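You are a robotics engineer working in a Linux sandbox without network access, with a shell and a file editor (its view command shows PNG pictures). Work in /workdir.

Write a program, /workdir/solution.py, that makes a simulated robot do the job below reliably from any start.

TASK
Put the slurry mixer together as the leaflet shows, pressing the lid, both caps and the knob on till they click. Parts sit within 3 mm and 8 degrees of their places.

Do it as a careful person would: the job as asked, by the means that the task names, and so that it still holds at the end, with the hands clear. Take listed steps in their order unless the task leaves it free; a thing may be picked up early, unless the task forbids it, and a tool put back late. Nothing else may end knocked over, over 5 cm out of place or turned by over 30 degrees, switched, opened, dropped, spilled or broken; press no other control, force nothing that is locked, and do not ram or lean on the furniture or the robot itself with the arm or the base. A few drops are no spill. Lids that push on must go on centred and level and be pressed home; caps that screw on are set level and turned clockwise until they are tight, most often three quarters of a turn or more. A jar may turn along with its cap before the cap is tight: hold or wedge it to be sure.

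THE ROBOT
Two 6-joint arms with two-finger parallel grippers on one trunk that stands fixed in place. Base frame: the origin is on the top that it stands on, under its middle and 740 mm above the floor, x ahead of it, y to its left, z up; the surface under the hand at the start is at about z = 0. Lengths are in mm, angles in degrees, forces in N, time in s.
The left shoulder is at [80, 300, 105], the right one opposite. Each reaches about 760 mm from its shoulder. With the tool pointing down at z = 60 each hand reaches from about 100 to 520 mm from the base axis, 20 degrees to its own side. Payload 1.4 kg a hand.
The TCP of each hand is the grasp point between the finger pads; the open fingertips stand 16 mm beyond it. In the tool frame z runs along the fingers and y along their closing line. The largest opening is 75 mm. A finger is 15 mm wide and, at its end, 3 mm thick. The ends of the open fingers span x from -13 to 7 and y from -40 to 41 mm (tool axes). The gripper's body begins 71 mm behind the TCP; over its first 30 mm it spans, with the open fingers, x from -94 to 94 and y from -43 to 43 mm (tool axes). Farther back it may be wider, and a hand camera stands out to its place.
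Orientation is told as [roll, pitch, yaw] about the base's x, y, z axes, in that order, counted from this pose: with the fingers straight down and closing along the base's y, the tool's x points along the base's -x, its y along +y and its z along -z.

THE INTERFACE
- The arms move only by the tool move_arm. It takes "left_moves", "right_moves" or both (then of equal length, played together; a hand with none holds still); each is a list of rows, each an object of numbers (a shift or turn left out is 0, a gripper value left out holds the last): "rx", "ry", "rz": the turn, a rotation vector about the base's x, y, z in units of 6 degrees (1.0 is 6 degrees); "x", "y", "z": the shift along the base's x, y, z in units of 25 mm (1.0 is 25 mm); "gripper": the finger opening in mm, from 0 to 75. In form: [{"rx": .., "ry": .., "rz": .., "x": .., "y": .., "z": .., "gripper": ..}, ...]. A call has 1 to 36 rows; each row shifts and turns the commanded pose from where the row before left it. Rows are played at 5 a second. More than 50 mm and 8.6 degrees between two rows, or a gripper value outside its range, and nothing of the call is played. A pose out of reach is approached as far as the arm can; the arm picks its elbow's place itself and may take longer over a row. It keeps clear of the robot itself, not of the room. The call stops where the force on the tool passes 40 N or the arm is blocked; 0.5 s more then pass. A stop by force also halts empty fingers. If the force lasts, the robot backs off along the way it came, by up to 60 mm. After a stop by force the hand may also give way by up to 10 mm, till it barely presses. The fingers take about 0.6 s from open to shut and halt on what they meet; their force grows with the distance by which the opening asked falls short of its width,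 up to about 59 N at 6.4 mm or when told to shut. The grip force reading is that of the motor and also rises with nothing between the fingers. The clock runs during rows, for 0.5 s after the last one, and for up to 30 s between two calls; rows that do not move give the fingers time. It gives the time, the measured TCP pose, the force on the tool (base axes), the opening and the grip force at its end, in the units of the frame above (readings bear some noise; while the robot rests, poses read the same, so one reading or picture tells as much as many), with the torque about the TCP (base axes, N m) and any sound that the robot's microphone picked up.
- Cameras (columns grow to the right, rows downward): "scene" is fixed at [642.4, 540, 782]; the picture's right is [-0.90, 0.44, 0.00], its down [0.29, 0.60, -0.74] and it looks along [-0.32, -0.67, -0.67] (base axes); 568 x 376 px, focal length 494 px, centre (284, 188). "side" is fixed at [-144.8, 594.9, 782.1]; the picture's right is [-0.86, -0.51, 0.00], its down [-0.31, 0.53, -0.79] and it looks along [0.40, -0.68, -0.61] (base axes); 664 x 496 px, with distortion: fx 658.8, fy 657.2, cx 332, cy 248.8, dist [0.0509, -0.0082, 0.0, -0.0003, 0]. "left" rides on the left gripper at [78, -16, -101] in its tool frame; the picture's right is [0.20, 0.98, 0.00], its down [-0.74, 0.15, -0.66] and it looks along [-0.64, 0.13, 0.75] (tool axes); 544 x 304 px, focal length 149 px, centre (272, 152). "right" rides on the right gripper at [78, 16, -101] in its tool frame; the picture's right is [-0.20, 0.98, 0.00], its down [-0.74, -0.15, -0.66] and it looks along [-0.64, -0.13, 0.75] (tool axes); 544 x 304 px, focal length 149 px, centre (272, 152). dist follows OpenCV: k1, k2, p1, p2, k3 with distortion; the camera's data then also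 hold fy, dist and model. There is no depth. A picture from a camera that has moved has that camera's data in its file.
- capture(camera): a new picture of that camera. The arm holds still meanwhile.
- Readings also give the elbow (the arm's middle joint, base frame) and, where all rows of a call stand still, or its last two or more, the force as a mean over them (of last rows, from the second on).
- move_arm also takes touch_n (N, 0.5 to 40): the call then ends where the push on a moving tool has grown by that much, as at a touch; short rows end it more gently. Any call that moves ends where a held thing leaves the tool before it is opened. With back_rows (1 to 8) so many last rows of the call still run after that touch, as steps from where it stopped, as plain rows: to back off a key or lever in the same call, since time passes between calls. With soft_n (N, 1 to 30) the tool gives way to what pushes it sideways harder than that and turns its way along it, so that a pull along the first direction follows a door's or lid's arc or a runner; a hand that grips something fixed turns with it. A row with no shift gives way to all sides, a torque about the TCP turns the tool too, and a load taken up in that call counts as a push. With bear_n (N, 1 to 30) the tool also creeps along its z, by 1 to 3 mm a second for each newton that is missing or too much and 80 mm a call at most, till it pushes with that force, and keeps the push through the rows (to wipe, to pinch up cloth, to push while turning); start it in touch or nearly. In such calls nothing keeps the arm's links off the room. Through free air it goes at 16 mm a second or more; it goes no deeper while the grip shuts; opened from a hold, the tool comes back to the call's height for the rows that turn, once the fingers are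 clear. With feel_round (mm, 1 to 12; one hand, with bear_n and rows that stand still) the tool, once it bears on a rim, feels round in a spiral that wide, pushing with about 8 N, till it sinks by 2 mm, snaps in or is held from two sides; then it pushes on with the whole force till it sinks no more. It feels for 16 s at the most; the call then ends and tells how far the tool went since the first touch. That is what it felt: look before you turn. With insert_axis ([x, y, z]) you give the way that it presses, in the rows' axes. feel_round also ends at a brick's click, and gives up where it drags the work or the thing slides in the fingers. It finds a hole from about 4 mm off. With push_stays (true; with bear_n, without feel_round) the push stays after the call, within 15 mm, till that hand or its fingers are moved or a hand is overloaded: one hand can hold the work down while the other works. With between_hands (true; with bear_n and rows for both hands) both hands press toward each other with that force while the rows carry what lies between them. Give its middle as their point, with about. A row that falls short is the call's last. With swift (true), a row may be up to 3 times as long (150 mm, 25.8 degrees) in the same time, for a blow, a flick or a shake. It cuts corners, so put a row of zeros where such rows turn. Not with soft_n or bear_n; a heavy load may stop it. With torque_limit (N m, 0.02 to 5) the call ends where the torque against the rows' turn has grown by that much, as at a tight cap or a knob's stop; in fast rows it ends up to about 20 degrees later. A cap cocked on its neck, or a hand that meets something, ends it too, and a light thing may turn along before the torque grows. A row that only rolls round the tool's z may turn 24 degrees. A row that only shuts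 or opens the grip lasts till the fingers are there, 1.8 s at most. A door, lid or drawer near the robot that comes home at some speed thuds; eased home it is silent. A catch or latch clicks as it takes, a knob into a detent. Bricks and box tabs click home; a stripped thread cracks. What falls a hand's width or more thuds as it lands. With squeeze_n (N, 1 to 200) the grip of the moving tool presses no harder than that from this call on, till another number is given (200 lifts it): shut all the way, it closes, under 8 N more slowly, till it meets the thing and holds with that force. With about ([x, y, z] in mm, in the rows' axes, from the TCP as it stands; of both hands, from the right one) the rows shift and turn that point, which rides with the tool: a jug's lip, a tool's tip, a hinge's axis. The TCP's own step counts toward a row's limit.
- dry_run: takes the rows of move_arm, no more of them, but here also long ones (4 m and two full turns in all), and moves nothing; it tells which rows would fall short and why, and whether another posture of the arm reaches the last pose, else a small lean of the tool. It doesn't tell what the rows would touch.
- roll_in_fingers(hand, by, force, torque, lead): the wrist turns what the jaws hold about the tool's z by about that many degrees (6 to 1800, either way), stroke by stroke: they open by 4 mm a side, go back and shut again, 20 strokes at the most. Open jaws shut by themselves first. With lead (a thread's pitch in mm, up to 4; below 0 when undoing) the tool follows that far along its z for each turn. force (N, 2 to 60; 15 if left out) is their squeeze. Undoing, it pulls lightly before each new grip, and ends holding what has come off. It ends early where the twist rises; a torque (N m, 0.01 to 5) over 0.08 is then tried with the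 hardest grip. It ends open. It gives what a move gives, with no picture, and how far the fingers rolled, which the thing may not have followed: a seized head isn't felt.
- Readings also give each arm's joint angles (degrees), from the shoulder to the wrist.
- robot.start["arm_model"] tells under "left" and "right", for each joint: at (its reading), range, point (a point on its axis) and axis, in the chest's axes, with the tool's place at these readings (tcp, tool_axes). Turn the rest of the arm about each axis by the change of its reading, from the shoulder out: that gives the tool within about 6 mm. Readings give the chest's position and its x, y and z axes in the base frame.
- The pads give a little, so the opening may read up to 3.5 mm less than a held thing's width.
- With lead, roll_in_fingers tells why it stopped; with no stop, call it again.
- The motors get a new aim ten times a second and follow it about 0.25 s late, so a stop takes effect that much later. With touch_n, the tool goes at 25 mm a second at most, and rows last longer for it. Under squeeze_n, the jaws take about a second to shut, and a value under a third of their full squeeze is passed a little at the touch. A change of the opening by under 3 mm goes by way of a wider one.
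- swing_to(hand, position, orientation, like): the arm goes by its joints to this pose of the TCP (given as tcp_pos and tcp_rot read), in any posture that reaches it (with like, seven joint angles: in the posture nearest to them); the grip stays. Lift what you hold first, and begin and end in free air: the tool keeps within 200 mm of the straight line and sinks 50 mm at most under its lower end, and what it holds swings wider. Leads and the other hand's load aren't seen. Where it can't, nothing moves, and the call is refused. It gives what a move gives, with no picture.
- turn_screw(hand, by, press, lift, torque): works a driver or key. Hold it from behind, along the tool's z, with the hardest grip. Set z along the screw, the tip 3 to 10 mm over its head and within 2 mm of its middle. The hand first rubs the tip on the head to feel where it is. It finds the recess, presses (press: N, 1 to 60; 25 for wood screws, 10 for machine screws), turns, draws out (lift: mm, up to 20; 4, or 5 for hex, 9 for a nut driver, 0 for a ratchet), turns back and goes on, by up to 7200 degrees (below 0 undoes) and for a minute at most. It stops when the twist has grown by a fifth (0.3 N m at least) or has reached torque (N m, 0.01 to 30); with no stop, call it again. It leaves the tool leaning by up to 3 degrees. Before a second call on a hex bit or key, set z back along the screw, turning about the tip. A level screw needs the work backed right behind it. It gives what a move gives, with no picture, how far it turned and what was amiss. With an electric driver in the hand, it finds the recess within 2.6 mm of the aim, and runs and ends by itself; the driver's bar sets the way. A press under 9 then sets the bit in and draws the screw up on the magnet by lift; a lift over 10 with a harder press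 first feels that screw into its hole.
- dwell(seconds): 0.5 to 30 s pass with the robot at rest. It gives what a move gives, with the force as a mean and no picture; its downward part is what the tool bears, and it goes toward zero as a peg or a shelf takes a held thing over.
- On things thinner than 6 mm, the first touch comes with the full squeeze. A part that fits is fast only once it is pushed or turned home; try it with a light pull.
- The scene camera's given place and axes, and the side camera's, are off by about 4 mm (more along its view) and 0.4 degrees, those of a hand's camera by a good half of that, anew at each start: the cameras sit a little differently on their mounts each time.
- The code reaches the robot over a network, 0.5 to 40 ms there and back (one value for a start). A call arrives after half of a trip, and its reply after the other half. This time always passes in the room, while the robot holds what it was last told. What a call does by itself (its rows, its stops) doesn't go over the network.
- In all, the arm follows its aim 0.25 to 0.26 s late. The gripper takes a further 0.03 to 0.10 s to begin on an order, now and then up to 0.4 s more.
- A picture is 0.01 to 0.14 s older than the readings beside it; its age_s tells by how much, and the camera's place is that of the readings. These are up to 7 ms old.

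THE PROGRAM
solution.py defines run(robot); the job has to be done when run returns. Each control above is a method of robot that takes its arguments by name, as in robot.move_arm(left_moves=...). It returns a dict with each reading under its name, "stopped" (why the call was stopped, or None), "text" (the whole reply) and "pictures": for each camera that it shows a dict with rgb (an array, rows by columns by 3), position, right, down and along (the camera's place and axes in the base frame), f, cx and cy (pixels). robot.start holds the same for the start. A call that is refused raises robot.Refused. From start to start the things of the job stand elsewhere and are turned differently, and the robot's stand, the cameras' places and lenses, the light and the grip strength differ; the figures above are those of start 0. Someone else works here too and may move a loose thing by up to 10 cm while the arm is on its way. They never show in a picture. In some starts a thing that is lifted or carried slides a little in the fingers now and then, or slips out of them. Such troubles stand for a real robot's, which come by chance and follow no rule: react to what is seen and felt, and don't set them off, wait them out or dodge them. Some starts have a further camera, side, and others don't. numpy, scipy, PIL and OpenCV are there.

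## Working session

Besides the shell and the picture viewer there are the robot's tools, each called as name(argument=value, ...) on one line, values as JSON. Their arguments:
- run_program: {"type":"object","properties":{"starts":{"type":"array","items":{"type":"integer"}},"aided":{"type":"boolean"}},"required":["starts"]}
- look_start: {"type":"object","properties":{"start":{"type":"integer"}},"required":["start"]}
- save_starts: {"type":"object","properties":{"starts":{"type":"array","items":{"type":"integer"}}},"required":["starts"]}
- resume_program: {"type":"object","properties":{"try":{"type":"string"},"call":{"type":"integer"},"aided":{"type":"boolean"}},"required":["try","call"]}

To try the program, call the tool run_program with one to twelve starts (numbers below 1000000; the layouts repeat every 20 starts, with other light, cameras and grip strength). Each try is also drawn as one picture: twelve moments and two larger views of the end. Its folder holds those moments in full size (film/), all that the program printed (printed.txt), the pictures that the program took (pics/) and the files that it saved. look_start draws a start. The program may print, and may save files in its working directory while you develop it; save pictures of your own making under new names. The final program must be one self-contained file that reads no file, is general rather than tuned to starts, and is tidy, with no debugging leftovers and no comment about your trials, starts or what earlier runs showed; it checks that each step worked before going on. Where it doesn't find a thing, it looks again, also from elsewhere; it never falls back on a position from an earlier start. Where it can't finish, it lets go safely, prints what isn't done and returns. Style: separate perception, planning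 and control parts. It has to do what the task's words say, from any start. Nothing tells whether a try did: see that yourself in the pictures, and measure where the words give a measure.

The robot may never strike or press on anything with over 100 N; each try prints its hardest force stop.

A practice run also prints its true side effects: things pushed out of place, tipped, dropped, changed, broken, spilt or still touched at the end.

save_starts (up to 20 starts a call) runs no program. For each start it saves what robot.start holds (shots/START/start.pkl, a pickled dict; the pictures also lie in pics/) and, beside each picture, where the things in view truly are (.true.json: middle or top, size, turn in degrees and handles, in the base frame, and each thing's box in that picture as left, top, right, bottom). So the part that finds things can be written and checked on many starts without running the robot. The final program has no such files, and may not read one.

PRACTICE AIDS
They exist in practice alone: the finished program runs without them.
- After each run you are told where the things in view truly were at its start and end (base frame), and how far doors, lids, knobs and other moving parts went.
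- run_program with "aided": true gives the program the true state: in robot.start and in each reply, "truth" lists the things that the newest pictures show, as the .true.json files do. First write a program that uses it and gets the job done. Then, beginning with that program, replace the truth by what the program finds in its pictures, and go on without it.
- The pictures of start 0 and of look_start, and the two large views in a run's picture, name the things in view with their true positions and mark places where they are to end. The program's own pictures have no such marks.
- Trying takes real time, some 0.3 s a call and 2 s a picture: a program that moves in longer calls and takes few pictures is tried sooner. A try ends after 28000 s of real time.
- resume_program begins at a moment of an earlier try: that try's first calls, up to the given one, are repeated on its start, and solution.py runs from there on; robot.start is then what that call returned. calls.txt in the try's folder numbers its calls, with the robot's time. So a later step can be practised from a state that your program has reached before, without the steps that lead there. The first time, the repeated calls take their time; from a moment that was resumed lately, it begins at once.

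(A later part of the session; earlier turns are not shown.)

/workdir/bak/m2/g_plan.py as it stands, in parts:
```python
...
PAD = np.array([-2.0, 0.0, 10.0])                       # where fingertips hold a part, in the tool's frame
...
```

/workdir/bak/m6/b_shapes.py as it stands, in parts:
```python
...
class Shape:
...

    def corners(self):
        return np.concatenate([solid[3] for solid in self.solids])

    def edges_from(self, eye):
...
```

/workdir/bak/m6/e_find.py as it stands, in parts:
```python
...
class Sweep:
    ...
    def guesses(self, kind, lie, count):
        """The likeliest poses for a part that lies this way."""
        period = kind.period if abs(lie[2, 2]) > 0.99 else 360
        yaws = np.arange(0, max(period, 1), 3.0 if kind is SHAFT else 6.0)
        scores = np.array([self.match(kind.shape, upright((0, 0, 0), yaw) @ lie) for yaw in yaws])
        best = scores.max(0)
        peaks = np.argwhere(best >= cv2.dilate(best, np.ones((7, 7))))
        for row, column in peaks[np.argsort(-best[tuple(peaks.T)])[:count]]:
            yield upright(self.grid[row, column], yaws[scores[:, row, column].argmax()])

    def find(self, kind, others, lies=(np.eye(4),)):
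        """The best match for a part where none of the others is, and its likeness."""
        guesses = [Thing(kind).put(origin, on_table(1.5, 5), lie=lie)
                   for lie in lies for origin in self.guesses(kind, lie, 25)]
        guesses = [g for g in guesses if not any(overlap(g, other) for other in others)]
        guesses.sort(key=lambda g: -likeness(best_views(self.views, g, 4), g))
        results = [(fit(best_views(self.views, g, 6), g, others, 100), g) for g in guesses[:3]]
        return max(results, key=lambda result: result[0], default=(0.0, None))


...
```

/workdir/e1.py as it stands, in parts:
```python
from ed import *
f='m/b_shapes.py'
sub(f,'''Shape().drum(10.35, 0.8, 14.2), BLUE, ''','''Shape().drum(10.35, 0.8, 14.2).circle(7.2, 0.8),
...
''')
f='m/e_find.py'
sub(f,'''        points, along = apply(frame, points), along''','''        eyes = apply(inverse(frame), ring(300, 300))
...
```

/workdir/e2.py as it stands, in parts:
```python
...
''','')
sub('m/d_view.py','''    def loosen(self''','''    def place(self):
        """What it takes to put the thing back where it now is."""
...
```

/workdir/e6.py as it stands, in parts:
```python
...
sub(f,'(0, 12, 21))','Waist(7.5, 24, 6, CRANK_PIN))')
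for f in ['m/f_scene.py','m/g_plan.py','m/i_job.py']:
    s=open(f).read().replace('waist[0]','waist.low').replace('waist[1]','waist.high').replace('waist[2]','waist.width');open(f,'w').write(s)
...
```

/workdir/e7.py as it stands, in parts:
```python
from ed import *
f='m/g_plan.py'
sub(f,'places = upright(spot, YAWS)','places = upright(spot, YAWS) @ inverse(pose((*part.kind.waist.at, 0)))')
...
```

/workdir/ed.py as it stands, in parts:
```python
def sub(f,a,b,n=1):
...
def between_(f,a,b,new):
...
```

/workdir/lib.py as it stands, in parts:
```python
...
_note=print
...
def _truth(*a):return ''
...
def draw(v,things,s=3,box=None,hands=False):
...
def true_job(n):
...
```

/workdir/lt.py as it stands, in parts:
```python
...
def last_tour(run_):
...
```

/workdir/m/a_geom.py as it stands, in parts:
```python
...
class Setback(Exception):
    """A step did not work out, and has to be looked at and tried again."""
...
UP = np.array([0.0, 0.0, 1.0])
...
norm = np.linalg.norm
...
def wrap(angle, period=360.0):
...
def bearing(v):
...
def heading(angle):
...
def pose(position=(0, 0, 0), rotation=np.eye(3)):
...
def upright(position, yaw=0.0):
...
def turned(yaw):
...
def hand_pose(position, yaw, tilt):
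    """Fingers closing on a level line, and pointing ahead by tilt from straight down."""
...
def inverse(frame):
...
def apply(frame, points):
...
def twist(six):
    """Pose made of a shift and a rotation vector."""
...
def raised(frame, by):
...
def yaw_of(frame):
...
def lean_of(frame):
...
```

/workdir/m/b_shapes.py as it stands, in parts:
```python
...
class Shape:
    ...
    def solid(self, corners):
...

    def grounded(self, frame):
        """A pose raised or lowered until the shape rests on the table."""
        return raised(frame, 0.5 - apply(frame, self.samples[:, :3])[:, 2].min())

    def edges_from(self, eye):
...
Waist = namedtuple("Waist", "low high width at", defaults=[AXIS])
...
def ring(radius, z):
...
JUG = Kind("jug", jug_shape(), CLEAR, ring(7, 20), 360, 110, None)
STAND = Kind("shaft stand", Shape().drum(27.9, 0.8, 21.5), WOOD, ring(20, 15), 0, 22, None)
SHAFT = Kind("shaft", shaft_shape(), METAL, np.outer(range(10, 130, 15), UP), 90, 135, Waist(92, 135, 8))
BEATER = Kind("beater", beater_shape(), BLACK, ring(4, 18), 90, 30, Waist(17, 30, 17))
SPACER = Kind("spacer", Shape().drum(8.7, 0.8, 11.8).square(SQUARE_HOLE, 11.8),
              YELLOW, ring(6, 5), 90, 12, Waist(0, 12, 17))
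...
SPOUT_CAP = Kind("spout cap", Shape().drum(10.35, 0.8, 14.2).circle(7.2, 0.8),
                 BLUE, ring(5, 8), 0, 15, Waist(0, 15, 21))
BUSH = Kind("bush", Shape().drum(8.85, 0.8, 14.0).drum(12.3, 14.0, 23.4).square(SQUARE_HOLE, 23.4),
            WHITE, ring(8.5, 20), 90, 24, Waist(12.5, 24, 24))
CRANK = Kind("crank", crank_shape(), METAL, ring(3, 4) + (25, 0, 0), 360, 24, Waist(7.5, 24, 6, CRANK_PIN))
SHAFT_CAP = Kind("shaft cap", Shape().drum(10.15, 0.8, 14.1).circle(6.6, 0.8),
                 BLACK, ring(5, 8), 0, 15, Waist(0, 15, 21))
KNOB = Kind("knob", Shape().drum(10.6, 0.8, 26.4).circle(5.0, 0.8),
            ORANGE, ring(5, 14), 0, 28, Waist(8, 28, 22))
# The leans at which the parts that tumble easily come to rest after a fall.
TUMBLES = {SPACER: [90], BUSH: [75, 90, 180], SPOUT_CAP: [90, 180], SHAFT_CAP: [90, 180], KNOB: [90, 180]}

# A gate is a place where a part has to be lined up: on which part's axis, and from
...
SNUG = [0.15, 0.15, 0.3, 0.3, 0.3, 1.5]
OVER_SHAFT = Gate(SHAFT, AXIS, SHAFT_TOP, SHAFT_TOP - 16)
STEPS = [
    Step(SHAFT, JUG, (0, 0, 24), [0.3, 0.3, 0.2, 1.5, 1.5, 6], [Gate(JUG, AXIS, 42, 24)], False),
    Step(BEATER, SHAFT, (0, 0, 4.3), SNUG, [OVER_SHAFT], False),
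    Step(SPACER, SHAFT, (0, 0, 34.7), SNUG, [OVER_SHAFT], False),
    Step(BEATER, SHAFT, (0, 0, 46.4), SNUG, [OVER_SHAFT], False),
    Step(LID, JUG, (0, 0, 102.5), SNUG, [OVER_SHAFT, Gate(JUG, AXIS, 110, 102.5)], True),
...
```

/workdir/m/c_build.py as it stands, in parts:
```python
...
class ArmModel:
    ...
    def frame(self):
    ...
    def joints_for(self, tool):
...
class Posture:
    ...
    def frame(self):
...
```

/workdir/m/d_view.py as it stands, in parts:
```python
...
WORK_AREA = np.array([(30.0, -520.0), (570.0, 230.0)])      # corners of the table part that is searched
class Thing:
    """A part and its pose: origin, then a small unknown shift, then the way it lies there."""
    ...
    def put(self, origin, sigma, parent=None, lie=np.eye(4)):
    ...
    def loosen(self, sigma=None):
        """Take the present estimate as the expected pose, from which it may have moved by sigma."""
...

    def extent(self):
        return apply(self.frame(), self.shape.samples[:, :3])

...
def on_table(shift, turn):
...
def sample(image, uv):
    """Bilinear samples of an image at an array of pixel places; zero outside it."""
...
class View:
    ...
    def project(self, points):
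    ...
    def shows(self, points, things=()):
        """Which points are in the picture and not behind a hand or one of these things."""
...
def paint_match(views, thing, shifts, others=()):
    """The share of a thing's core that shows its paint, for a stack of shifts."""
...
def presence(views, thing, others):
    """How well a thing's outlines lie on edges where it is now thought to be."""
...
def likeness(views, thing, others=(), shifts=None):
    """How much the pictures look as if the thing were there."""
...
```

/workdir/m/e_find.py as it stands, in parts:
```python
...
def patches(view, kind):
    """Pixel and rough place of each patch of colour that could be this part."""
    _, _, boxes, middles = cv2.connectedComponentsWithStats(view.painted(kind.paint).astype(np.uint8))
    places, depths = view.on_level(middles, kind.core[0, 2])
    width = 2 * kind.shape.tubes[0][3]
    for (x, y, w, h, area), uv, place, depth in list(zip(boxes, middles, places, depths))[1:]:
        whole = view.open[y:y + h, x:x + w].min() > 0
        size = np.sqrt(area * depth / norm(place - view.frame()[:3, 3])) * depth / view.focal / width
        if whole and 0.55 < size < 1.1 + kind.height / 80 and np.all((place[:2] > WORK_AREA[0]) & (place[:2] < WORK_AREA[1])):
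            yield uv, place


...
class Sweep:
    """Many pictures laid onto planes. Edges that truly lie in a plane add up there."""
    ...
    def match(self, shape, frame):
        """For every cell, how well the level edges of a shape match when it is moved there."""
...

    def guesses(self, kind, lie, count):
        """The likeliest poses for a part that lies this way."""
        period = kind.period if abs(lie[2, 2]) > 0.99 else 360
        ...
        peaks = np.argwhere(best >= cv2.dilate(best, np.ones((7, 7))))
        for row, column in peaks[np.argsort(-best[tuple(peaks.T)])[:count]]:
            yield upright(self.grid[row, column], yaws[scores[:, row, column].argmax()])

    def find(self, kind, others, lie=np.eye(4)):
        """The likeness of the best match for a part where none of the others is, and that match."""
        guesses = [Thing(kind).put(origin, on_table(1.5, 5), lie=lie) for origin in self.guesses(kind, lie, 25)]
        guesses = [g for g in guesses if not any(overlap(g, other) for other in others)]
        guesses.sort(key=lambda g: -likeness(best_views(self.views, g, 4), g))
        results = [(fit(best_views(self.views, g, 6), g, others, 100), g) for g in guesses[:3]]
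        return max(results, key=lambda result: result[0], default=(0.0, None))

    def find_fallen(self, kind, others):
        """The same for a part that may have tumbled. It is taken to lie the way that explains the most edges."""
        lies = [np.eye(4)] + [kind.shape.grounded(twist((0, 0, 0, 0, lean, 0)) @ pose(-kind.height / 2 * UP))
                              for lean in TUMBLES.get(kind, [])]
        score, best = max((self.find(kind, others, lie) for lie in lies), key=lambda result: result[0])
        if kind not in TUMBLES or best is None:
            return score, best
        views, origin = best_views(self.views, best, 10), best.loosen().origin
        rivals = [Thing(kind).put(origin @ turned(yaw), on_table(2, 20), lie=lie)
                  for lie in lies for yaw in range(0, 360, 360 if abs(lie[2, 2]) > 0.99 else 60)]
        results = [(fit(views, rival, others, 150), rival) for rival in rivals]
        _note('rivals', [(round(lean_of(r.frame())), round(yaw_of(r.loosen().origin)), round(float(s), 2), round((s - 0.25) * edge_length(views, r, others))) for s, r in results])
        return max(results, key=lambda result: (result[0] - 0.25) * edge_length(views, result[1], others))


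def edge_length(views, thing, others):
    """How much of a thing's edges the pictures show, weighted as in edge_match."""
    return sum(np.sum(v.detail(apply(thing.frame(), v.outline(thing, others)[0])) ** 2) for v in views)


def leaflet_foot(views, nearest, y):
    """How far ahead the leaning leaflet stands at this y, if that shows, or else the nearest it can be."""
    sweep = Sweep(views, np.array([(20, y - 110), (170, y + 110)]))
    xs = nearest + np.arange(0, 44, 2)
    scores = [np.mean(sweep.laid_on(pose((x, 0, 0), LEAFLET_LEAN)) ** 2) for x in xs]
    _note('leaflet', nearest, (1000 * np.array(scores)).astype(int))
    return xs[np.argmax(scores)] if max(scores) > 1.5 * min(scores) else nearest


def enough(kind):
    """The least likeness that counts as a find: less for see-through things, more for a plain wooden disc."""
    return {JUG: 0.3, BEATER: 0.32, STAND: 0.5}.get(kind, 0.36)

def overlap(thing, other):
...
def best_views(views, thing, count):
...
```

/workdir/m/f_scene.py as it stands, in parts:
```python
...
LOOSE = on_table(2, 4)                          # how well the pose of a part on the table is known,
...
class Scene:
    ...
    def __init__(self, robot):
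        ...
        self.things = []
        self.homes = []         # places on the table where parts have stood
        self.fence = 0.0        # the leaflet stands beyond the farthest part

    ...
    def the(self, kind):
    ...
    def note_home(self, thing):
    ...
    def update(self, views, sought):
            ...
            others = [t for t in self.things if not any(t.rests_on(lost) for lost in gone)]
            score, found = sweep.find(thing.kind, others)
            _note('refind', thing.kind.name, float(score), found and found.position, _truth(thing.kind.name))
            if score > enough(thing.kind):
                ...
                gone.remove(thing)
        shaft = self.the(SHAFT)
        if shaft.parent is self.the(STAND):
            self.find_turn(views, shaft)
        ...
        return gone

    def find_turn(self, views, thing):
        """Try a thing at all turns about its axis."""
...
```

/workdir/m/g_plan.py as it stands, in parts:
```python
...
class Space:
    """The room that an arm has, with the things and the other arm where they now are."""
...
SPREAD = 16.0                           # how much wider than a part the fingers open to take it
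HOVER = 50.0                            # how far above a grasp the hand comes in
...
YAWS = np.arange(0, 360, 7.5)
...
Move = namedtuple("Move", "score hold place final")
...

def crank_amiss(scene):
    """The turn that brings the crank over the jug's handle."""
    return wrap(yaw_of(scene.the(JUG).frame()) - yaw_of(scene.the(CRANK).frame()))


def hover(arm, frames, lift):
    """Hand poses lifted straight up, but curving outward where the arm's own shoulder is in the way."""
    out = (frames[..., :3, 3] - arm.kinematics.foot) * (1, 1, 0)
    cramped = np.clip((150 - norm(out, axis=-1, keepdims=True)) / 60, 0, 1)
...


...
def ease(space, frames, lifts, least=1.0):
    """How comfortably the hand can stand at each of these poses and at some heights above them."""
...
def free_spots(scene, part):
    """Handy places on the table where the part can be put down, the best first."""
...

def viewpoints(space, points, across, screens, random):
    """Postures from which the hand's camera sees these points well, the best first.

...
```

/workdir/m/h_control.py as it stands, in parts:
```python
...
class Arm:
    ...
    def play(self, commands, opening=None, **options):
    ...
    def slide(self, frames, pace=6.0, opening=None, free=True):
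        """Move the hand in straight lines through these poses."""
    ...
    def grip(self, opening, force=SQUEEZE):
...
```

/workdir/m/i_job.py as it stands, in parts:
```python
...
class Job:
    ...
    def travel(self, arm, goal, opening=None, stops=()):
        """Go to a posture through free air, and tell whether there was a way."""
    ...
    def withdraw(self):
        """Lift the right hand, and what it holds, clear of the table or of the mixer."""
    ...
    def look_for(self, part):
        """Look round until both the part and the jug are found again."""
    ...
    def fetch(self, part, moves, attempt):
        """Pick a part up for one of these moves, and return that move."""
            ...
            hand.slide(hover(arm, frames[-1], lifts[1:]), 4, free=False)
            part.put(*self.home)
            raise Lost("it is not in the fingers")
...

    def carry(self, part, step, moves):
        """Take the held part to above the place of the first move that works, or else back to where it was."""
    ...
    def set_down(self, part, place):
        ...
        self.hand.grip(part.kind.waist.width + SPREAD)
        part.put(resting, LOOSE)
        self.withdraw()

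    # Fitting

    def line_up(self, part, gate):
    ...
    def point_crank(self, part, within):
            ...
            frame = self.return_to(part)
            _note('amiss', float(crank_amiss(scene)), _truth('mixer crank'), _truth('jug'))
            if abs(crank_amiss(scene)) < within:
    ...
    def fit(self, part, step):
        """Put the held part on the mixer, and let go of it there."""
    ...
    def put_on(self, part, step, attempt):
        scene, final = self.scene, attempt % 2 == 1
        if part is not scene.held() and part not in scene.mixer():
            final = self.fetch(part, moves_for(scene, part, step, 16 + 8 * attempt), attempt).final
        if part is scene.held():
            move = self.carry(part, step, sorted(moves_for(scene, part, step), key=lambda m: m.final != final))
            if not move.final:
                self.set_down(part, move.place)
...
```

```bash
cd /workdir && cat > d10.py <<'EOF'
from lt import *
rows=[]
for r in sys.argv[1:]:
    job,V,T=last_tour(r);s=job.scene
    V=V[:13]
    for k in (SPOUT_CAP,SHAFT_CAP,KNOB,BUSH):
        c,tilt,yaw=T[k]
        t=Thing(k).put(pose(c*(1,1,0)),LOOSE)
        row=[]
        for v in best_views(V,t,4):
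            u=v.project(c);im=cv2.getRectSubPix(v.rgb,(34,34),tuple(map(float,u)))
            if k is SHAFT_CAP: im=im*2
            row.append(cv2.resize(im.clip(0,255),None,fx=4.4,fy=4.4,interpolation=cv2.INTER_CUBIC))
        row=np.hstack(row).clip(0,255).astype(np.uint8).copy()
        cv2.putText(row,f'{r[9:]} {tilt}',(3,14),0,.5,(255,0,0),1)
        rows.append(row)
h=len(rows)//2
cv2.imwrite('v/a.png',np.hstack([np.vstack(rows[:h]),np.vstack(rows[h:])])[...,::-1])
EOF
timeout 500 python3 d10.py 023_start8 023_start10 023_start16 023_start3 | tail -3
```

```text
(no output)
```

View /workdir/v/a.png

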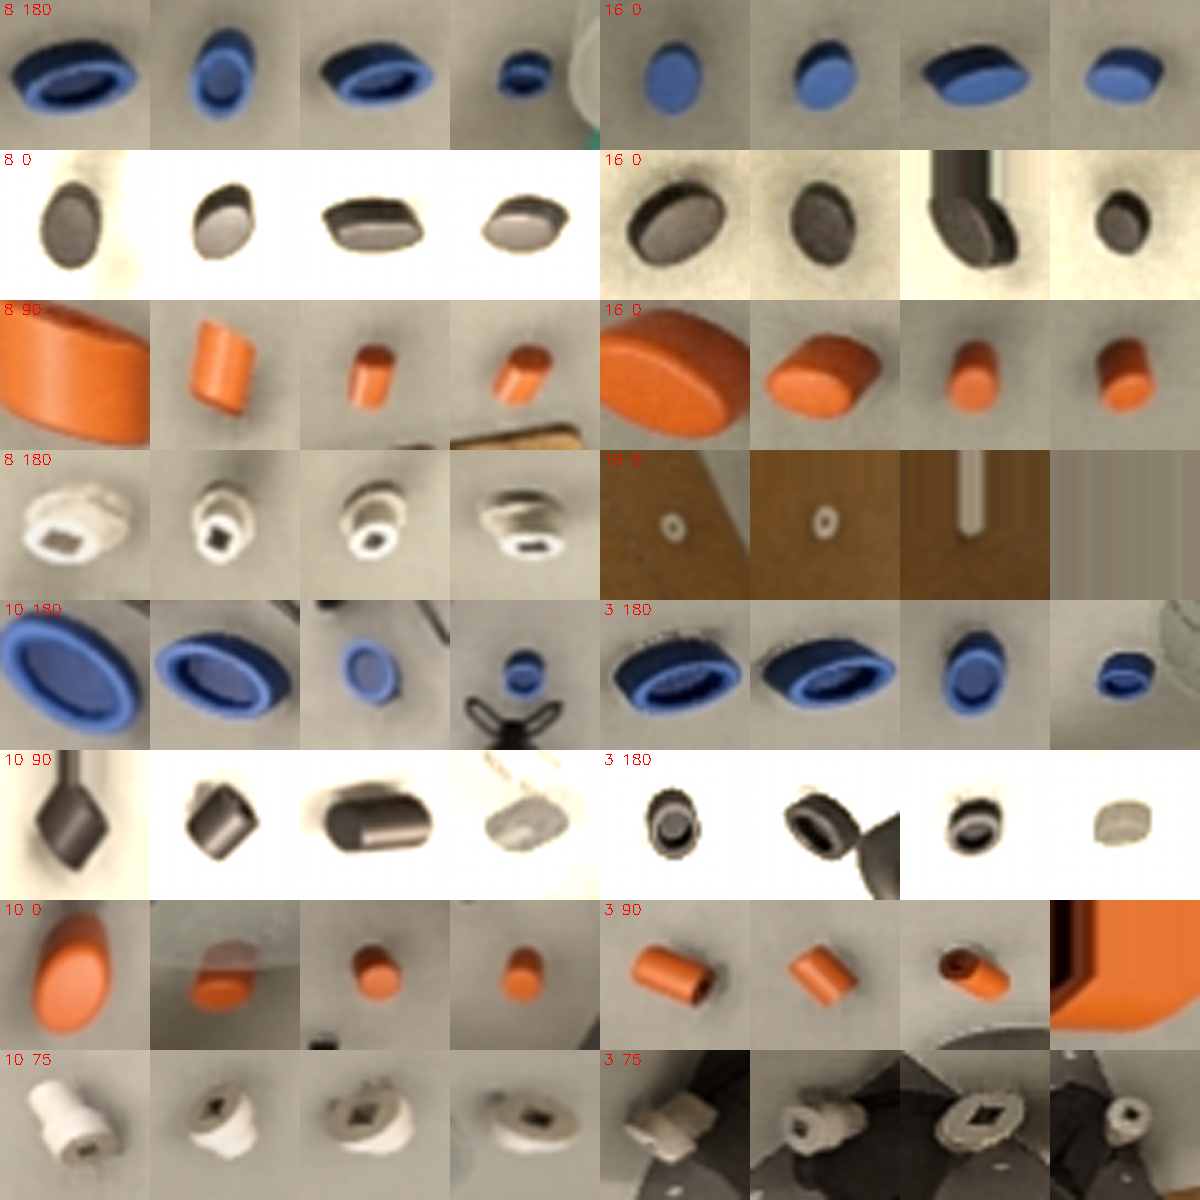

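```bash
cd /workdir && cp bak/m6/b_shapes.py bak/m6/e_find.py m/ && cat > e8.py <<'EOF'
from ed import *
sub('m/b_shapes.py','''    def corners(self):
        return np.concatenate([solid[3] for solid in self.solids])
''','''    def grounded(self, frame):
        """A pose raised or lowered until the shape rests on the table."""
        return raised(frame, 0.5 - apply(frame, self.samples[:, :3])[:, 2].min())
''')
sub('m/b_shapes.py','''Waist(8, 28, 22))
''','''Waist(8, 28, 22))
# The leans at which the parts that tumble easily can come to rest after a fall, as far as their outlines differ.
TUMBLES = {SPACER: [90], BUSH: [75, 90, 180], SPOUT_CAP: [90], SHAFT_CAP: [90], KNOB: [90]}
''')
between_('m/e_find.py','    def find(self, kind, others, lies','def leaflet_foot','''    def find(self, kind, others, lie=np.eye(4)):
        """The likeness of the best match for a part where none of the others is, and that match."""
        guesses = [Thing(kind).put(origin, on_table(1.5, 5), lie=lie) for origin in self.guesses(kind, lie, 25)]
        guesses = [g for g in guesses if not any(overlap(g, other) for other in others)]
        guesses.sort(key=lambda g: -likeness(best_views(self.views, g, 4), g))
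        results = [(fit(best_views(self.views, g, 6), g, others, 100), g) for g in guesses[:3]]
        return max(results, key=lambda result: result[0], default=(0.0, None))

    def find_fallen(self, kind, others):
        """The same for a part that may have tumbled."""
        lies = [np.eye(4)] + [kind.shape.grounded(pose(-kind.height / 2 * UP) @ tipped(kind, lean))
                              for lean in TUMBLES[kind]]
        score, best = max((self.find(kind, others, lie) for lie in lies), key=lambda result: result[0])
        if best:
            views, origin = best_views(self.views, best, 10), best.loosen().origin
            rivals = [Thing(kind).put(origin @ turned(yaw), on_table(2, 20), lie=lie)
                      for lie, yaw in itertools.product(lies, range(0, 360, 60))]
            score, best = max(((fit(views, r, others, 150), r) for r in rivals), key=lambda result: result[0])
            _note('ends', unevenness(self.views, best, kind.height - 1, others), unevenness(self.views, best, 0.8, others))
            if not kind.period and (unevenness(self.views, best, kind.height - 1, others)
                                    > unevenness(self.views, best, 0.8, others)):
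                best.lie = best.lie @ tipped(kind, 180)
        return score, best


def tipped(kind, lean):
    """A part's pose when it is tipped about its middle."""
    return twist((0, 0, kind.height / 2, 0, lean, 0)) @ pose(-kind.height / 2 * UP)


def unevenness(views, thing, z, others):
    """How much the brightness varies over an end of a part: little on a plain end, much on one with a hole."""
    face = apply(thing.frame(), np.concatenate([ring(radius, z) for radius in (2, 4.5, 6.5)]))
    total, count = 0.12 * 300, 300.0
    for view in views:
        if view.shows(face, [thing, *others]).all():
            uv = view.project(face)
            shades, weight = sample(view.hsv, uv)[:, 2], cv2.contourArea(uv[-8:].astype(np.float32)) ** 2
            total, count = total + weight * shades.std() / (shades.mean() + 0.02), count + weight
    return total / count


''')
EOF
cat ed.py; python3 e8.py; grep -n "def leaflet_foot" m/e_find.py; cat lib.py | head -30
cat > d9.py <<'EOF'
from lt import *
import lib
lib._note=lambda a,*b: a=='ends' and print('    ',np.round(b,2),end=' ')
for r in sys.argv[2:]:
    job,V,T=last_tour(r);s=job.scene
    V=V[:int(sys.argv[1])];sw=Sweep(V)
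    for k,(c,tilt,yaw) in T.items():
        if k in TUMBLES and c[2]>0:
            t0=time.time();sc,t=sw.find_fallen(k,[x for x in s.things if x.kind in(JUG,STAND)])
            err=norm(apply(t.frame(),k.height/2*UP)-c)
            print(r,k.name,'true',tilt,'found',round(lean_of(t.frame())),'%.2f err %.1f  %.0fs'%(sc,err,time.time()-t0),'' if abs(tilt%(180 if k is SPACER else 360)-lean_of(t.frame()))<20 and err<4 else f'WRONG {t.position} {c}',flush=True)
EOF
(timeout 560 python3 d9.py 13 023_start8 023_start10 > o1.txt 2>&1 &  timeout 560 python3 d9.py 13 023_start16 023_start3 > o2.txt 2>&1; wait); cat o1.txt o2.txt | cut -c1-200
```

```text
def sub(f,a,b,n=1):
    s=open(f).read(); assert s.count(a)>=1,(f,a); open(f,'w').write(s.replace(a,b) if n==0 else s.replace(a,b,n))
def between_(f,a,b,new):
    s=open(f).read(); i=s.index(a); j=s.index(b,i) if b else len(s); open(f,'w').write(s[:i]+new+s[j:])
136:def leaflet_foot(views, nearest, y):
import os;os.environ["OMP_NUM_THREADS"]=os.environ["OPENBLAS_NUM_THREADS"]="1"
import sys,glob,pickle,json,time
from mont import *
for f in sorted(glob.glob('/workdir/m/[a-y]_*.py')): exec(compile(open(f).read(),f,'exec'))
cv2.setNumThreads(1)
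_note=print
def _snap(*a):pass
def _truth(*a):return ''
np.set_printoptions(precision=2,suppress=True,linewidth=200)
def start(s): return pickle.load(open(f'shots/{s}/start.pkl','rb'))
def truth(s): return json.load(open(f'shots/{s}/pics/000_scene.true.json'))['things']
def draw(v,things,s=3,box=None,hands=False):
    im=cv2.resize((255*(v.rgb[...,::-1]/255)**.8).astype('u1'),None,fx=s,fy=s,interpolation=cv2.INTER_CUBIC)
    for t in things:
        for u in v.project(apply(t.frame(),v.outline(t,things)[0])): cv2.circle(im,tuple(((u+.5)*s-.5).round().astype(int).tolist()),1 if s>2 else 0,(0,0,255),-1)
    if hands:
        for sh,l in v.hands:
            for *_,c in sh.solids:
                uv=(v.project(apply(l.frame(),c)).clip(-3000,3000)+.5)*s
                cv2.polylines(im,[cv2.convexHull(uv.astype('i4'))],True,(0,255,0))
    if box is not None:
        c,r=box;u=np.clip(v.project(np.array(c,float)),r,v.size-r);x,y=((u-r)*s).astype(int);im=im[y:y+int(2*r*s),x:x+int(2*r*s)]
    return im
TK=[JUG,STAND,BEATER,SPACER,BEATER,BUSH,CRANK,LID,SHAFT_CAP,KNOB,SPOUT_CAP]
def tposes(T):
    out=[]
    for k,t in zip(TK,T):
        c=np.array(t['centre'])*[1,1,0]
        if k is JUG or k is CRANK: c=c-20*heading(t['yaw'])
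        out.append((k,c,t['yaw']))
     [0.12 0.12] 023_start8 spacer true 0 found 0 0.61 err 1.0  4s 
     [0.27 0.12] 023_start8 spout cap true 180 found 180 0.77 err 0.7  3s 
     [0.12 0.33] 023_start8 bush true 180 found 180 0.52 err 0.5  9s 
     [0.07 0.12] 023_start8 shaft cap true 0 found 0 0.82 err 0.9  3s 
     [0.07 0.1 ] 023_start8 knob true 90 found 90 0.70 err 1.6  3s 
     [0.12 0.12] 023_start10 spacer true 0 found 0 0.64 err 0.2  4s 
     [0.15 0.12] 023_start10 spout cap true 180 found 180 0.74 err 0.6  3s 
     [0.12 0.38] 023_start10 bush true 75 found 180 0.42 err 318.0  8s WRONG [ 259.64 -320.47   23.9 ] [149.6  -22.12  12.  ]
     [0.26 0.12] 023_start10 shaft cap true 90 found 180 0.59 err 3.6  3s WRONG [ 206.36 -171.73   15.  ] [ 205.99 -171.14   11.  ]
     [0.02 0.12] 023_start10 knob true 0 found 0 0.78 err 0.5  3s 
     [0.12 0.12] 023_start16 spacer true 180 found 0 0.65 err 0.2  4s 
     [0.02 0.12] 023_start16 spout cap true 0 found 0 0.75 err 0.7  3s 
     [0.08 0.12] 023_start16 shaft cap true 0 found 0 0.79 err 0.6  3s 
     [0.01 0.12] 023_start16 knob true 0 found 0 0.81 err 0.6  3s 
     [0.12 0.12] 023_start3 spacer true 0 found 0 0.72 err 0.6  4s 
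     [0.36 0.12] 023_start3 spout cap true 180 found 180 0.79 err 0.6  3s 
     [0.12 0.13] 023_start3 bush true 75 found 75 0.31 err 5.2  8s WRONG [  98.63 -309.67    8.77] [  97.65 -300.4    12.  ]
     [0.44 0.12] 023_start3 shaft cap true 180 found 180 0.76 err 0.6  3s 
     [0.16 0.12] 023_start3 knob true 90 found 90 0.73 err 1.8  2s 
```

```bash
cd /workdir && cat > d11.py <<'EOF'
from lt import *
import lib
lib._note=lambda *a:0
ims=[]
for r,k in (('023_start10',BUSH),('023_start10',SHAFT_CAP),('023_start3',BUSH),('023_start8',BUSH)):
    job,V,T=last_tour(r);s=job.scene;V=V[:13];sw=Sweep(V)
    c,tilt,yaw=T[k];oth=[x for x in s.things if x.kind in(JUG,STAND)]
    for lean in [0]+TUMBLES[k]:
        lie=k.shape.grounded(pose(-k.height/2*UP)@tipped(k,lean))
        G=list(sw.guesses(k,lie,200));rank=[i for i,g in enumerate(G) if norm((g[:3,3]-c)[:2])<6][:1]
        R=[Thing(k).put(upright(c*(1,1,0),y),on_table(2,20),lie=lie) for y in range(0,360,30)]
        vs=best_views(V,R[0],10)
        res=sorted([(fit(vs,t,oth,200),t) for t in R],key=lambda x:-x[0]);t=res[0][1]
        print(r,k.name,tilt,lean,'rank',rank,np.round([x[0] for x in res[:4]],2),'edges %.2f paint %.2f'%(presence(vs,t,oth),paint_match(vs,t,t.shift.value[None],oth)[0]),'6v %.2f'%likeness(vs[:6],t,oth))
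        if lean==tilt: ims.append(np.hstack([draw(v,[t],5,(c,20)) for v in vs[:6]]))
cv2.imwrite('v/a.png',np.vstack(ims))
EOF
timeout 500 python3 d11.py
```

```text
023_start10 bush 75 0 rank [15] [0.25 0.25 0.25 0.25] edges 0.25 paint 0.93 6v 0.25
023_start10 bush 75 75 rank [29] [0.36 0.36 0.36 0.36] edges 0.36 paint 0.90 6v 0.36
023_start10 bush 75 90 rank [58] [0.33 0.33 0.33 0.33] edges 0.33 paint 0.87 6v 0.33
023_start10 bush 75 180 rank [7] [0.24 0.23 0.23 0.23] edges 0.24 paint 0.82 6v 0.24
023_start10 shaft cap 90 0 rank [3] [0.59 0.59 0.59 0.59] edges 0.59 paint 0.91 6v 0.59
023_start10 shaft cap 90 90 rank [0] [0.59 0.59 0.59 0.59] edges 0.59 paint 0.92 6v 0.60
023_start3 bush 75 0 rank [] [0.2  0.2  0.2  0.17] edges 0.24 paint 0.54 6v 0.20
023_start3 bush 75 75 rank [31] [0.54 0.54 0.54 0.54] edges 0.58 paint 0.63 6v 0.54
023_start3 bush 75 90 rank [35] [0.43 0.42 0.42 0.42] edges 0.47 paint 0.61 6v 0.43
023_start3 bush 75 180 rank [11] [0.22 0.22 0.22 0.22] edges 0.31 paint 0.43 6v 0.22
023_start8 bush 180 0 rank [3] [0.39 0.39 0.39 0.39] edges 0.39 paint 0.94 6v 0.38
023_start8 bush 180 75 rank [26] [0.22 0.22 0.22 0.22] edges 0.22 paint 0.85 6v 0.22
023_start8 bush 180 90 rank [24] [0.2  0.2  0.18 0.18] edges 0.20 paint 0.96 6v 0.20
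023_start8 bush 180 180 rank [2] [0.52 0.52 0.52 0.52] edges 0.52 paint 0.85 6v 0.52
```

View /workdir/v/a.png

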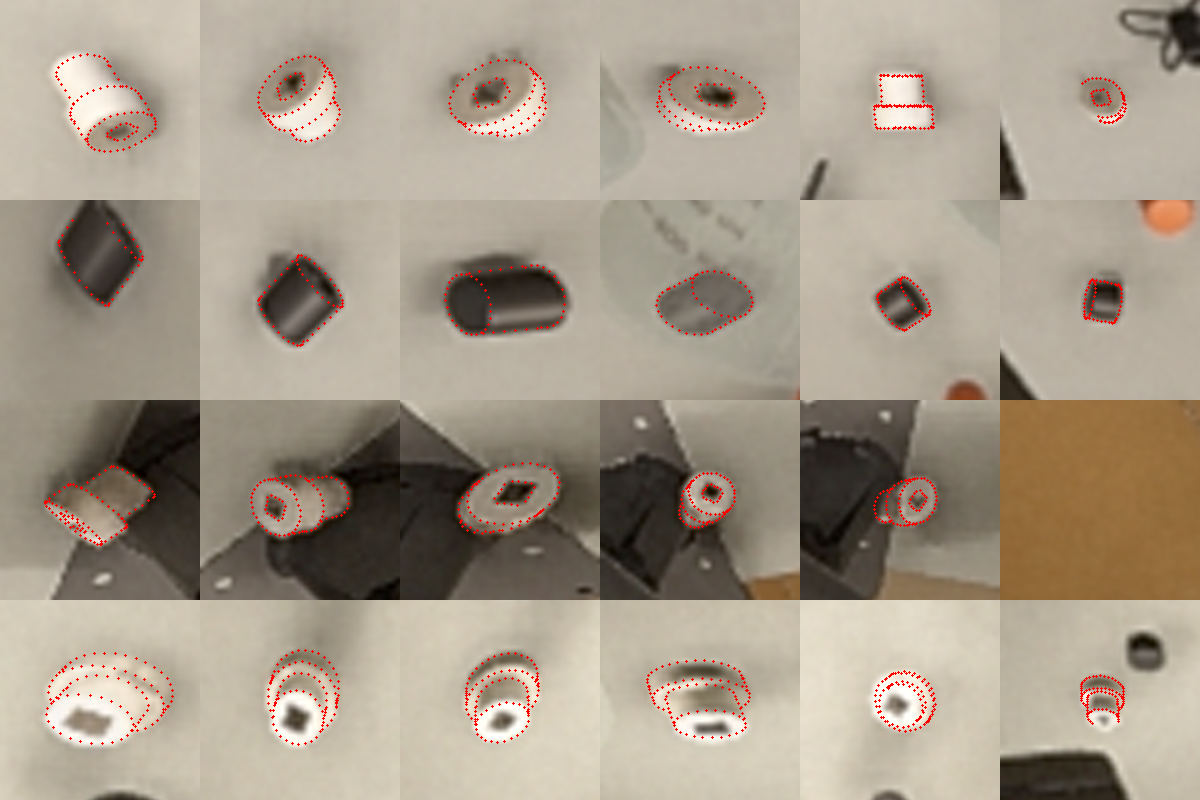

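```bash
cd /workdir && cat > e9.py <<'EOF'
from ed import *
f='m/e_find.py'
sub(f,'''    def guesses(self, kind, lie, count):
        """The likeliest poses for a part that lies this way."""''','''    def guesses(self, kind, lie):
        """Where a part that lies this way may be, the likeliest place first."""''')
sub(f,'3.0 if kind is SHAFT else 6.0','6.0')
sub(f,'''[tuple(peaks.T)])[:count]]:
            yield upright(self.grid[row, column], yaws[scores[:, row, column].argmax()])
''','''[tuple(peaks.T)])]:
            origin = upright(self.grid[row, column], yaws[scores[:, row, column].argmax()])
            yield Thing(kind).put(origin, on_table(1.5, 5), lie=lie)
''')
sub(f,'''        guesses = [Thing(kind).put(origin, on_table(1.5, 5), lie=lie) for origin in self.guesses(kind, lie, 25)]
        guesses = [g for g in guesses if not any(overlap(g, other) for other in others)]
        guesses.sort(key=lambda g: -likeness(best_views(self.views, g, 4), g))
''','''        guesses = (g for g in self.guesses(kind, lie) if not any(overlap(g, other) for other in others))
        guesses = sorted(itertools.islice(guesses, 30), key=lambda g: -likeness(best_views(self.views, g, 4), g))
''')
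between_(f,'    def find_fallen','def tipped','''    def find_fallen(self, kind, others):
        """The same for a part that may have tumbled."""
        lies = [np.eye(4)] + [kind.shape.grounded(tipped(kind, lean)) for lean in TUMBLES[kind]]
        rivals = []
        for _, found in (self.find(kind, others, lie) for lie in lies):
            if found and all(norm(found.origin[:3, 3] - rival.origin[:3, 3]) > 4 for rival in rivals):
                rivals += [Thing(kind).put(found.origin @ turned(yaw), on_table(3, 20), lie=lie)
                           for lie, yaw in itertools.product(lies, range(0, 360, 60))]
        # On its side, a part hides some of its outline in its own shadow.
        results = [(fit(best_views(self.views, r, 10), r, others, 200) + 0.06 * r.lie[0, 2], r) for r in rivals]
        _note('rivals', [(round(float(s), 2), round(lean_of(r.lie))) for s, r in sorted(results, key=lambda r: -r[0])[:12]])
        score, best = max(results, key=lambda result: result[0], default=(0.0, None))
        if best and not kind.period:
            top, bottom = (unevenness(self.views, best, z, others) for z in (kind.height - 1, 0.8))
            _note('ends', top, bottom)
            best.lie = best.lie @ tipped(kind, 180 * (top > bottom))
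        return score, best


''')
sub(f,'(2, 4.5, 6.5)','(2, 5, 7.3)')
sub(f,'0.12 * 300, 300.0','0.14 * 300, 300.0')
EOF
python3 e9.py
cat > d9.py <<'EOF'
from lt import *
import lib
def nt(a,*b):
    if a=='ends': print(np.round(b,2),end=' ')
    if a=='rivals': print({l:s for s,l in b[0][::-1]},end=' ')
lib._note=nt
for r in sys.argv[2:]:
    job,V,T=last_tour(r);s=job.scene
    V=V[:int(sys.argv[1])];sw=Sweep(V)
    for k,(c,tilt,yaw) in T.items():
        if k in TUMBLES and c[2]>0:
            oth=[x for x in s.things if x.kind in(JUG,STAND,BEATER)]+[Thing(q).put(upright(p*(1,1,0)-(q is CRANK)*20*heading(y),y),LOOSE) for q,(p,_,y) in T.items() if q not in (k,SHAFT)]
            t0=time.time();sc,t=sw.find_fallen(k,oth)
            err=norm(apply(t.frame(),k.height/2*UP)-c)
            print(r,k.name,'true',tilt,'found',round(lean_of(t.frame())),'%.2f err %.1f  %.0fs'%(sc,err,time.time()-t0),'' if abs(tilt%(180 if k is SPACER else 360)-lean_of(t.frame()))<20 and err<4 else f'WRONG {t.position} {c}',flush=True)
EOF
(timeout 560 python3 d9.py 13 023_start8 023_start10 > o1.txt 2>&1 &  timeout 560 python3 d9.py 13 023_start16 023_start3 > o2.txt 2>&1; wait); cat o1.txt o2.txt | cut -c1-200
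```

```text
{90: 0.42, 0: 0.61} 023_start8 spacer true 0 found 0 0.61 err 1.0  5s 
{90: 0.49, 0: 0.77} [0.3  0.14] 023_start8 spout cap true 180 found 180 0.77 err 0.7  3s 
{0: 0.39, 180: 0.52} 023_start8 bush true 180 found 180 0.52 err 0.4  14s 
{90: 0.47, 0: 0.82} [0.08 0.14] 023_start8 shaft cap true 0 found 0 0.82 err 0.9  4s 
{90: 0.76} [0.08 0.12] 023_start8 knob true 90 found 90 0.76 err 1.6  6s 
{0: 0.63} 023_start10 spacer true 0 found 0 0.63 err 0.2  7s 
{90: 0.43, 0: 0.74} [0.15 0.14] 023_start10 spout cap true 180 found 180 0.74 err 0.6  4s 
{0: 0.32, 90: 0.39, 180: 0.35, 75: 0.42} 023_start10 bush true 75 found 75 0.42 err 0.5  18s 
{90: 0.65, 0: 0.59} [0.2  0.07] 023_start10 shaft cap true 90 found 90 0.65 err 0.8  4s 
{90: 0.48, 0: 0.78} [0.02 0.14] 023_start10 knob true 0 found 0 0.78 err 0.5  4s 
{90: 0.4, 0: 0.65} 023_start16 spacer true 180 found 0 0.65 err 0.2  5s 
{90: 0.42, 0: 0.75} [0.03 0.14] 023_start16 spout cap true 0 found 0 0.75 err 0.7  4s 
{90: 0.43, 0: 0.79} [0.09 0.14] 023_start16 shaft cap true 0 found 0 0.79 err 0.6  4s 
{90: 0.39, 0: 0.81} [0.02 0.14] 023_start16 knob true 0 found 0 0.81 err 0.6  4s 
{90: 0.41, 0: 0.72} 023_start3 spacer true 0 found 0 0.72 err 0.6  5s 
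{90: 0.47, 0: 0.79} [0.35 0.14] 023_start3 spout cap true 180 found 180 0.79 err 0.6  4s 
{75: 0.6, 90: 0.49} 023_start3 bush true 75 found 75 0.60 err 0.3  13s 
{90: 0.53, 0: 0.76} [0.43 0.14] 023_start3 shaft cap true 180 found 180 0.76 err 0.6  4s 
{90: 0.79} [0.18 0.14] 023_start3 knob true 90 found 90 0.79 err 1.8  5s 
```

```bash
cd /workdir && cat > e10.py <<'EOF'
from ed import *
f='m/e_find.py'
sub(f,'''            shades, weight = sample(view.hsv, uv)[:, 2], cv2.contourArea(uv[-8:].astype(np.float32)) ** 2
            total, count = total + weight * shades.std() / (shades.mean() + 0.02), count + weight
''','''            shades, weight = sample(view.hsv, uv)[:, 2], min(cv2.contourArea(uv[-8:].astype(np.float32)), 60) ** 2
            total, count = total + weight * shades.std() / (shades.mean() + 0.15), count + weight
''')
sub(f,'0.14 * 300, 300.0','0.11 * 300, 300.0')
sub(f,'0.06 * r.lie','0.08 * r.lie')
EOF
python3 e10.py
(timeout 560 python3 d9.py 13 023_start8 023_start10 > o1.txt 2>&1 &  timeout 560 python3 d9.py 13 023_start16 023_start3 > o2.txt 2>&1; wait); cat o1.txt o2.txt | grep -v "spacer\|bush" | cut -c1-200; cat t20.py
```

```text
{90: 0.51, 0: 0.77} [0.23 0.11] 023_start8 spout cap true 180 found 180 0.77 err 0.7  4s 
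{90: 0.49, 0: 0.82} [0.07 0.11] 023_start8 shaft cap true 0 found 0 0.82 err 0.9  4s 
{90: 0.78} [0.07 0.1 ] 023_start8 knob true 90 found 90 0.78 err 1.6  6s 
{90: 0.45, 0: 0.74} [0.14 0.11] 023_start10 spout cap true 180 found 180 0.74 err 0.6  4s 
{90: 0.67, 0: 0.59} [0.14 0.05] 023_start10 shaft cap true 90 found 90 0.67 err 0.8  4s 
{90: 0.5, 0: 0.78} [0.03 0.11] 023_start10 knob true 0 found 0 0.78 err 0.5  4s 
{90: 0.44, 0: 0.75} [0.03 0.11] 023_start16 spout cap true 0 found 0 0.75 err 0.7  4s 
{90: 0.45, 0: 0.79} [0.07 0.11] 023_start16 shaft cap true 0 found 0 0.79 err 0.6  4s 
{90: 0.41, 0: 0.81} [0.02 0.11] 023_start16 knob true 0 found 0 0.81 err 0.6  4s 
{90: 0.49, 0: 0.79} [0.27 0.11] 023_start3 spout cap true 180 found 180 0.79 err 0.6  4s 
{90: 0.55, 0: 0.76} [0.28 0.11] 023_start3 shaft cap true 180 found 180 0.76 err 0.6  4s 
{90: 0.81} [0.14 0.11] 023_start3 knob true 90 found 90 0.81 err 1.8  5s 
from lib import *
for n in eval(sys.argv[1]):
    job=true_job(n);s=job.scene;out=[];t0=time.time()
    for part, step in [(t, q) for t in s.things for q in STEPS[1:] if t.kind is q.kind]:
        if hemmed_in(s,part):
            m=[m for m in moves_for(s,part,step) if not m.final][0];out.append(f'EARLY {part.kind.name} {m.score:.0f} to {m.place[:2,3].round()}');part.put(m.place,LOOSE)
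    for step in STEPS:
        part=next(t for t in s.things if t.kind is step.kind and t not in s.mixer())
        for k in range(4):
            M=moves_for(s,part,step,16+8*k);r=norm(part.position[:2]-(60,-300))
            if not M: out.append(f'{step.kind.name} r{r:.0f} NONE');break
            m=M[0];sp=Space(s,s.right,[part.kind.waist.width+16],[part]);e=ease(sp,part.frame()@m.hold,(0,25,50))
            tilt=-np.degrees(np.arcsin(m.hold[2,0]))
            if k or not m.final or m.score<18: out.append(f'{step.kind.name} r{r:.0f} {e:.0f} {m.score:.0f} t{tilt:.0f}'+('' if m.final else f' ASIDE {wrap(yaw_of(m.place)-yaw_of(s.the(JUG).frame())):.0f}'))
            if m.final: break
            part.put(m.place,LOOSE)
        host=s.the(step.host);part.put(inverse(host.frame())@seat_of(s,step),step.play,host)
    print(n,'%.0fs'%(time.time()-t0),' | '.join(out),flush=True)
```

```bash
cd /workdir && cat > e11.py <<'EOF'
from ed import *
sub('m/e_find.py','0.11 * 300, 300.0','0.1 * 300, 300.0        # an end that is not seen counts as halfway between')
sub('m/e_find.py','''        if whole and 0.55 < size < 1.1 + kind.height / 80 and np.all((place[:2] > WORK_AREA[0]) & (place[:2] < WORK_AREA[1])):
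''','''        inside = np.all((place[:2] > WORK_AREA[0]) & (place[:2] < WORK_AREA[1]))
        if whole and inside and 0.55 < size < 1.1 + kind.height / 80:
''')
f='m/f_scene.py'
sub(f,'''        self.homes = [] ''','''        self.fallen = set()     # parts that may not be upright
        self.homes = [] ''')
between_(f,'''            score, found = sweep.find(thing.kind, others)
''','''        shaft = self.the(SHAFT)
        if shaft.parent''','''            find = sweep.find_fallen if thing in self.fallen and thing.kind in TUMBLES else sweep.find
            score, found = find(thing.kind, others)
            _note('refind', thing.kind.name, float(score), found and (found.position, round(lean_of(found.frame()))), _truth(thing.kind.name))
            self.fallen.add(thing)
            if score > enough(thing.kind):
                self.note_home(thing.put(*found.loosen(thing.shift.sigma).place()))
                gone.remove(thing)
                if not thing.tumbled():
                    self.fallen.remove(thing)
                    self.find_turn(views, thing)
''')
sub('m/d_view.py','''    def extent(self):''','''    def tumbled(self):
        return not self.parent and lean_of(self.frame()) > 45

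    def extent(self):''')
f='m/g_plan.py'
sub(f,'''def viewpoints(''','''def turns_for(scene, part):
    """Ways to take a tumbled part and put it down more upright, or else where that is easier to do."""
    frame, waist = part.frame(), part.kind.waist
    space = Space(scene, scene.right, [waist.width + spread for spread in (-2, SPREAD)], [part])
    middle = np.maximum(apply(frame, max((waist.low + waist.high) / 2, 10) * UP), (-np.inf, -np.inf, 11.5))
    yaws = YAWS if lean_of(frame) > 150 else bearing(frame[:3, 2]) + np.array([0, 180])

    def hands(at, yaws):
        return hand_pose(at, yaws[:, None], np.array([-30, 0, 25, 45])) @ pose(-PAD)

    sites = np.concatenate([hands(spot + middle * UP, YAWS) for spot in free_spots(scene, part)[:6]])
    site = sites[ease(space, sites, (0, HOVER)).clip(-99).sum(1).argmax()]
    takes, moves = hands(middle, yaws), []
    for take, scores in zip(takes, ease(space, takes, (0, HOVER / 2, HOVER))):
        for before, after in ((0, 3), (3, 0), (1, 1), (2, 2)):
            hold = inverse(frame) @ take[before]
            place = part.shape.grounded(site[after] @ inverse(hold))
            moves.append(Move(scores[before] + lean_of(frame) - lean_of(place), hold, place, False))
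    return [move for move in moves if move.score > -20]


def viewpoints(''')
between_(f,'def crank_amiss','def hover','''def crank_amiss(scene):
    """The turn that brings the crank over the jug's handle, with some regard to the beaters and their play."""
    crank = yaw_of(scene.the(CRANK).frame())
    lag = np.mean([wrap(yaw_of(thing.frame()) - crank, 90) for thing in scene.things if thing.kind is BEATER])
    return wrap(yaw_of(scene.the(JUG).frame()) - crank) - np.clip(lag / 4, -1.5, 1.5)


''')
f='m/b_shapes.py'
sub(f,'''OVER_SHAFT = ''','''SLACK = [0.15, 0.15, 0.3, 0.3, 0.3, 4.0]
OVER_SHAFT = ''')
sub(f,'4.3), SNUG','4.3), SLACK');sub(f,'46.4), SNUG','46.4), SLACK')
f='m/i_job.py'
sub(f,'part.put(*self.home)','self.lose(part)',0)
sub(f,'''    def carry(self''','''    def lose(self, part):
        self.scene.fallen.add(part.put(*self.home))

    def carry(self''')
sub(f,'''        part.put(resting, LOOSE)
        self.withdraw()
''','''        part.put(resting, LOOSE)
        self.withdraw()
        if part in scene.fallen:
            self.look_for(part)
''')
sub(f,'''        scene, final = self.scene, attempt % 2 == 1
''','''        scene, final = self.scene, attempt % 2 == 1
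        if part.tumbled():
            move = self.fetch(part, turns_for(scene, part), attempt)
            self.set_down(part, self.carry(part, step, [move]).place)
            return False
''')
sub(f,"""_note('amiss', float(crank_amiss(scene)),""","""_note('amiss', float(crank_amiss(scene)), 'beaters', [round(wrap(yaw_of(t.frame()) - yaw_of(scene.the(JUG).frame()), 90)) for t in scene.things if t.kind is BEATER], [wrap(t[1] - _truth('jug')[0][1], 90) for t in _truth('wire beater') if _truth('jug')],""")
EOF
python3 e11.py
cat > t25.py <<'EOF'
from lib import *
rg=np.random.default_rng(0)
for n in range(0,20,3):
    job=true_job(n);s=job.scene;out=[]
    for k in (SPACER,BUSH,KNOB,SPOUT_CAP):
        part=s.the(k);home=part.place()
        part.put(upright(part.position,rg.uniform(0,360)),LOOSE,lie=k.shape.grounded(tipped(k,rg.choice(TUMBLES[k]+[180]))))
        o=[k.name,round(lean_of(part.frame()))]
        for i in range(5):
            if not part.tumbled():break
            M=turns_for(s,part)
            if not M:o.append('NONE');break
            m=max(M,key=lambda m:m.score);l=lean_of(m.place);l2=0 if l<40 else 180 if l>140 else 90
            c=apply(m.place,k.height/2*UP)*(1,1,0)
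            o.append(f'{m.score:.0f}>{l:.0f}@{norm(c[:2]-(60,-300)):.0f}')
            part.put(upright(c,bearing(m.place[:3,2])),LOOSE,lie=k.shape.grounded(tipped(k,l2)))
        part.put(*home);out.append(' '.join(map(str,o)))
    print(n,' | '.join(out),flush=True)
EOF
timeout 500 python3 t25.py
```

```text
0 spacer 180 98>105@321 95>15@321 | bush 90 25>90@321 97>15@321 | knob 90 24>90@321 97>15@321 | spout cap 180 100>105@321 95>15@322
3 spacer 180 98>105@239 89>15@239 | bush 180 97>105@239 94>15@238 | knob 90 94>15@239 | spout cap 180 98>105@232 88>15@230
6 spacer 180 87>105@218 75>15@215 | bush 75 92>0@238 | knob 90 22>90@212 82>15@214 | spout cap 180 100>105@211 96>15@214
9 spacer 90 6>90@261 92>15@257 | bush 90 95>15@257 | knob 90 25>90@255 88>15@258 | spout cap 180 98>105@261 14>90@256 88>15@258
12 spacer 180 97>105@231 24>90@223 88>15@228 | bush 90 20>90@222 89>15@225 | knob 90 23>90@223 88>15@226 | spout cap 180 97>105@244 91>15@242
15 spacer 180 96>105@241 86>15@242 | bush 90 93>15@242 | knob 180 98>105@242 96>15@243 | spout cap 180 99>105@277 92>15@277
18 spacer 180 97>105@217 96>15@219 | bush 180 98>105@220 96>15@220 | knob 180 97>105@217 96>15@216 | spout cap 180 98>105@222 91>15@220
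```

```bash
cd /workdir && cat > x_inj.py <<'EOF'
_fetch=Job.fetch;_dropped=set()
def _f(self,part,moves,attempt):
    m=_fetch(self,part,moves,attempt)
    if part.kind in TUMBLES and part not in _dropped:
        _dropped.add(part);arm=self.scene.right
        try:
            self.hand.slide(raised(arm.frame(),-12))
            if part.kind is not BUSH:
                tilt=-np.degrees(np.arcsin(arm.frame()[2,0]))
                for d in ((-50,50) if tilt<10 else (50,-50)):
                    g=arm.frame()@twist((0,0,0,0,-d,0))
                    if ease(Space(self.scene,arm),g,(0,))>0:
                        self.travel(self.hand,arm.joints_for(g));break
        except Setback: pass
        self.hand.grip(part.kind.waist.width+8)
        raise Setback('TEST DROP')
    return m
Job.fetch=_f
EOF
python3 b.py x_inj.py
```

```text
(no output)
```

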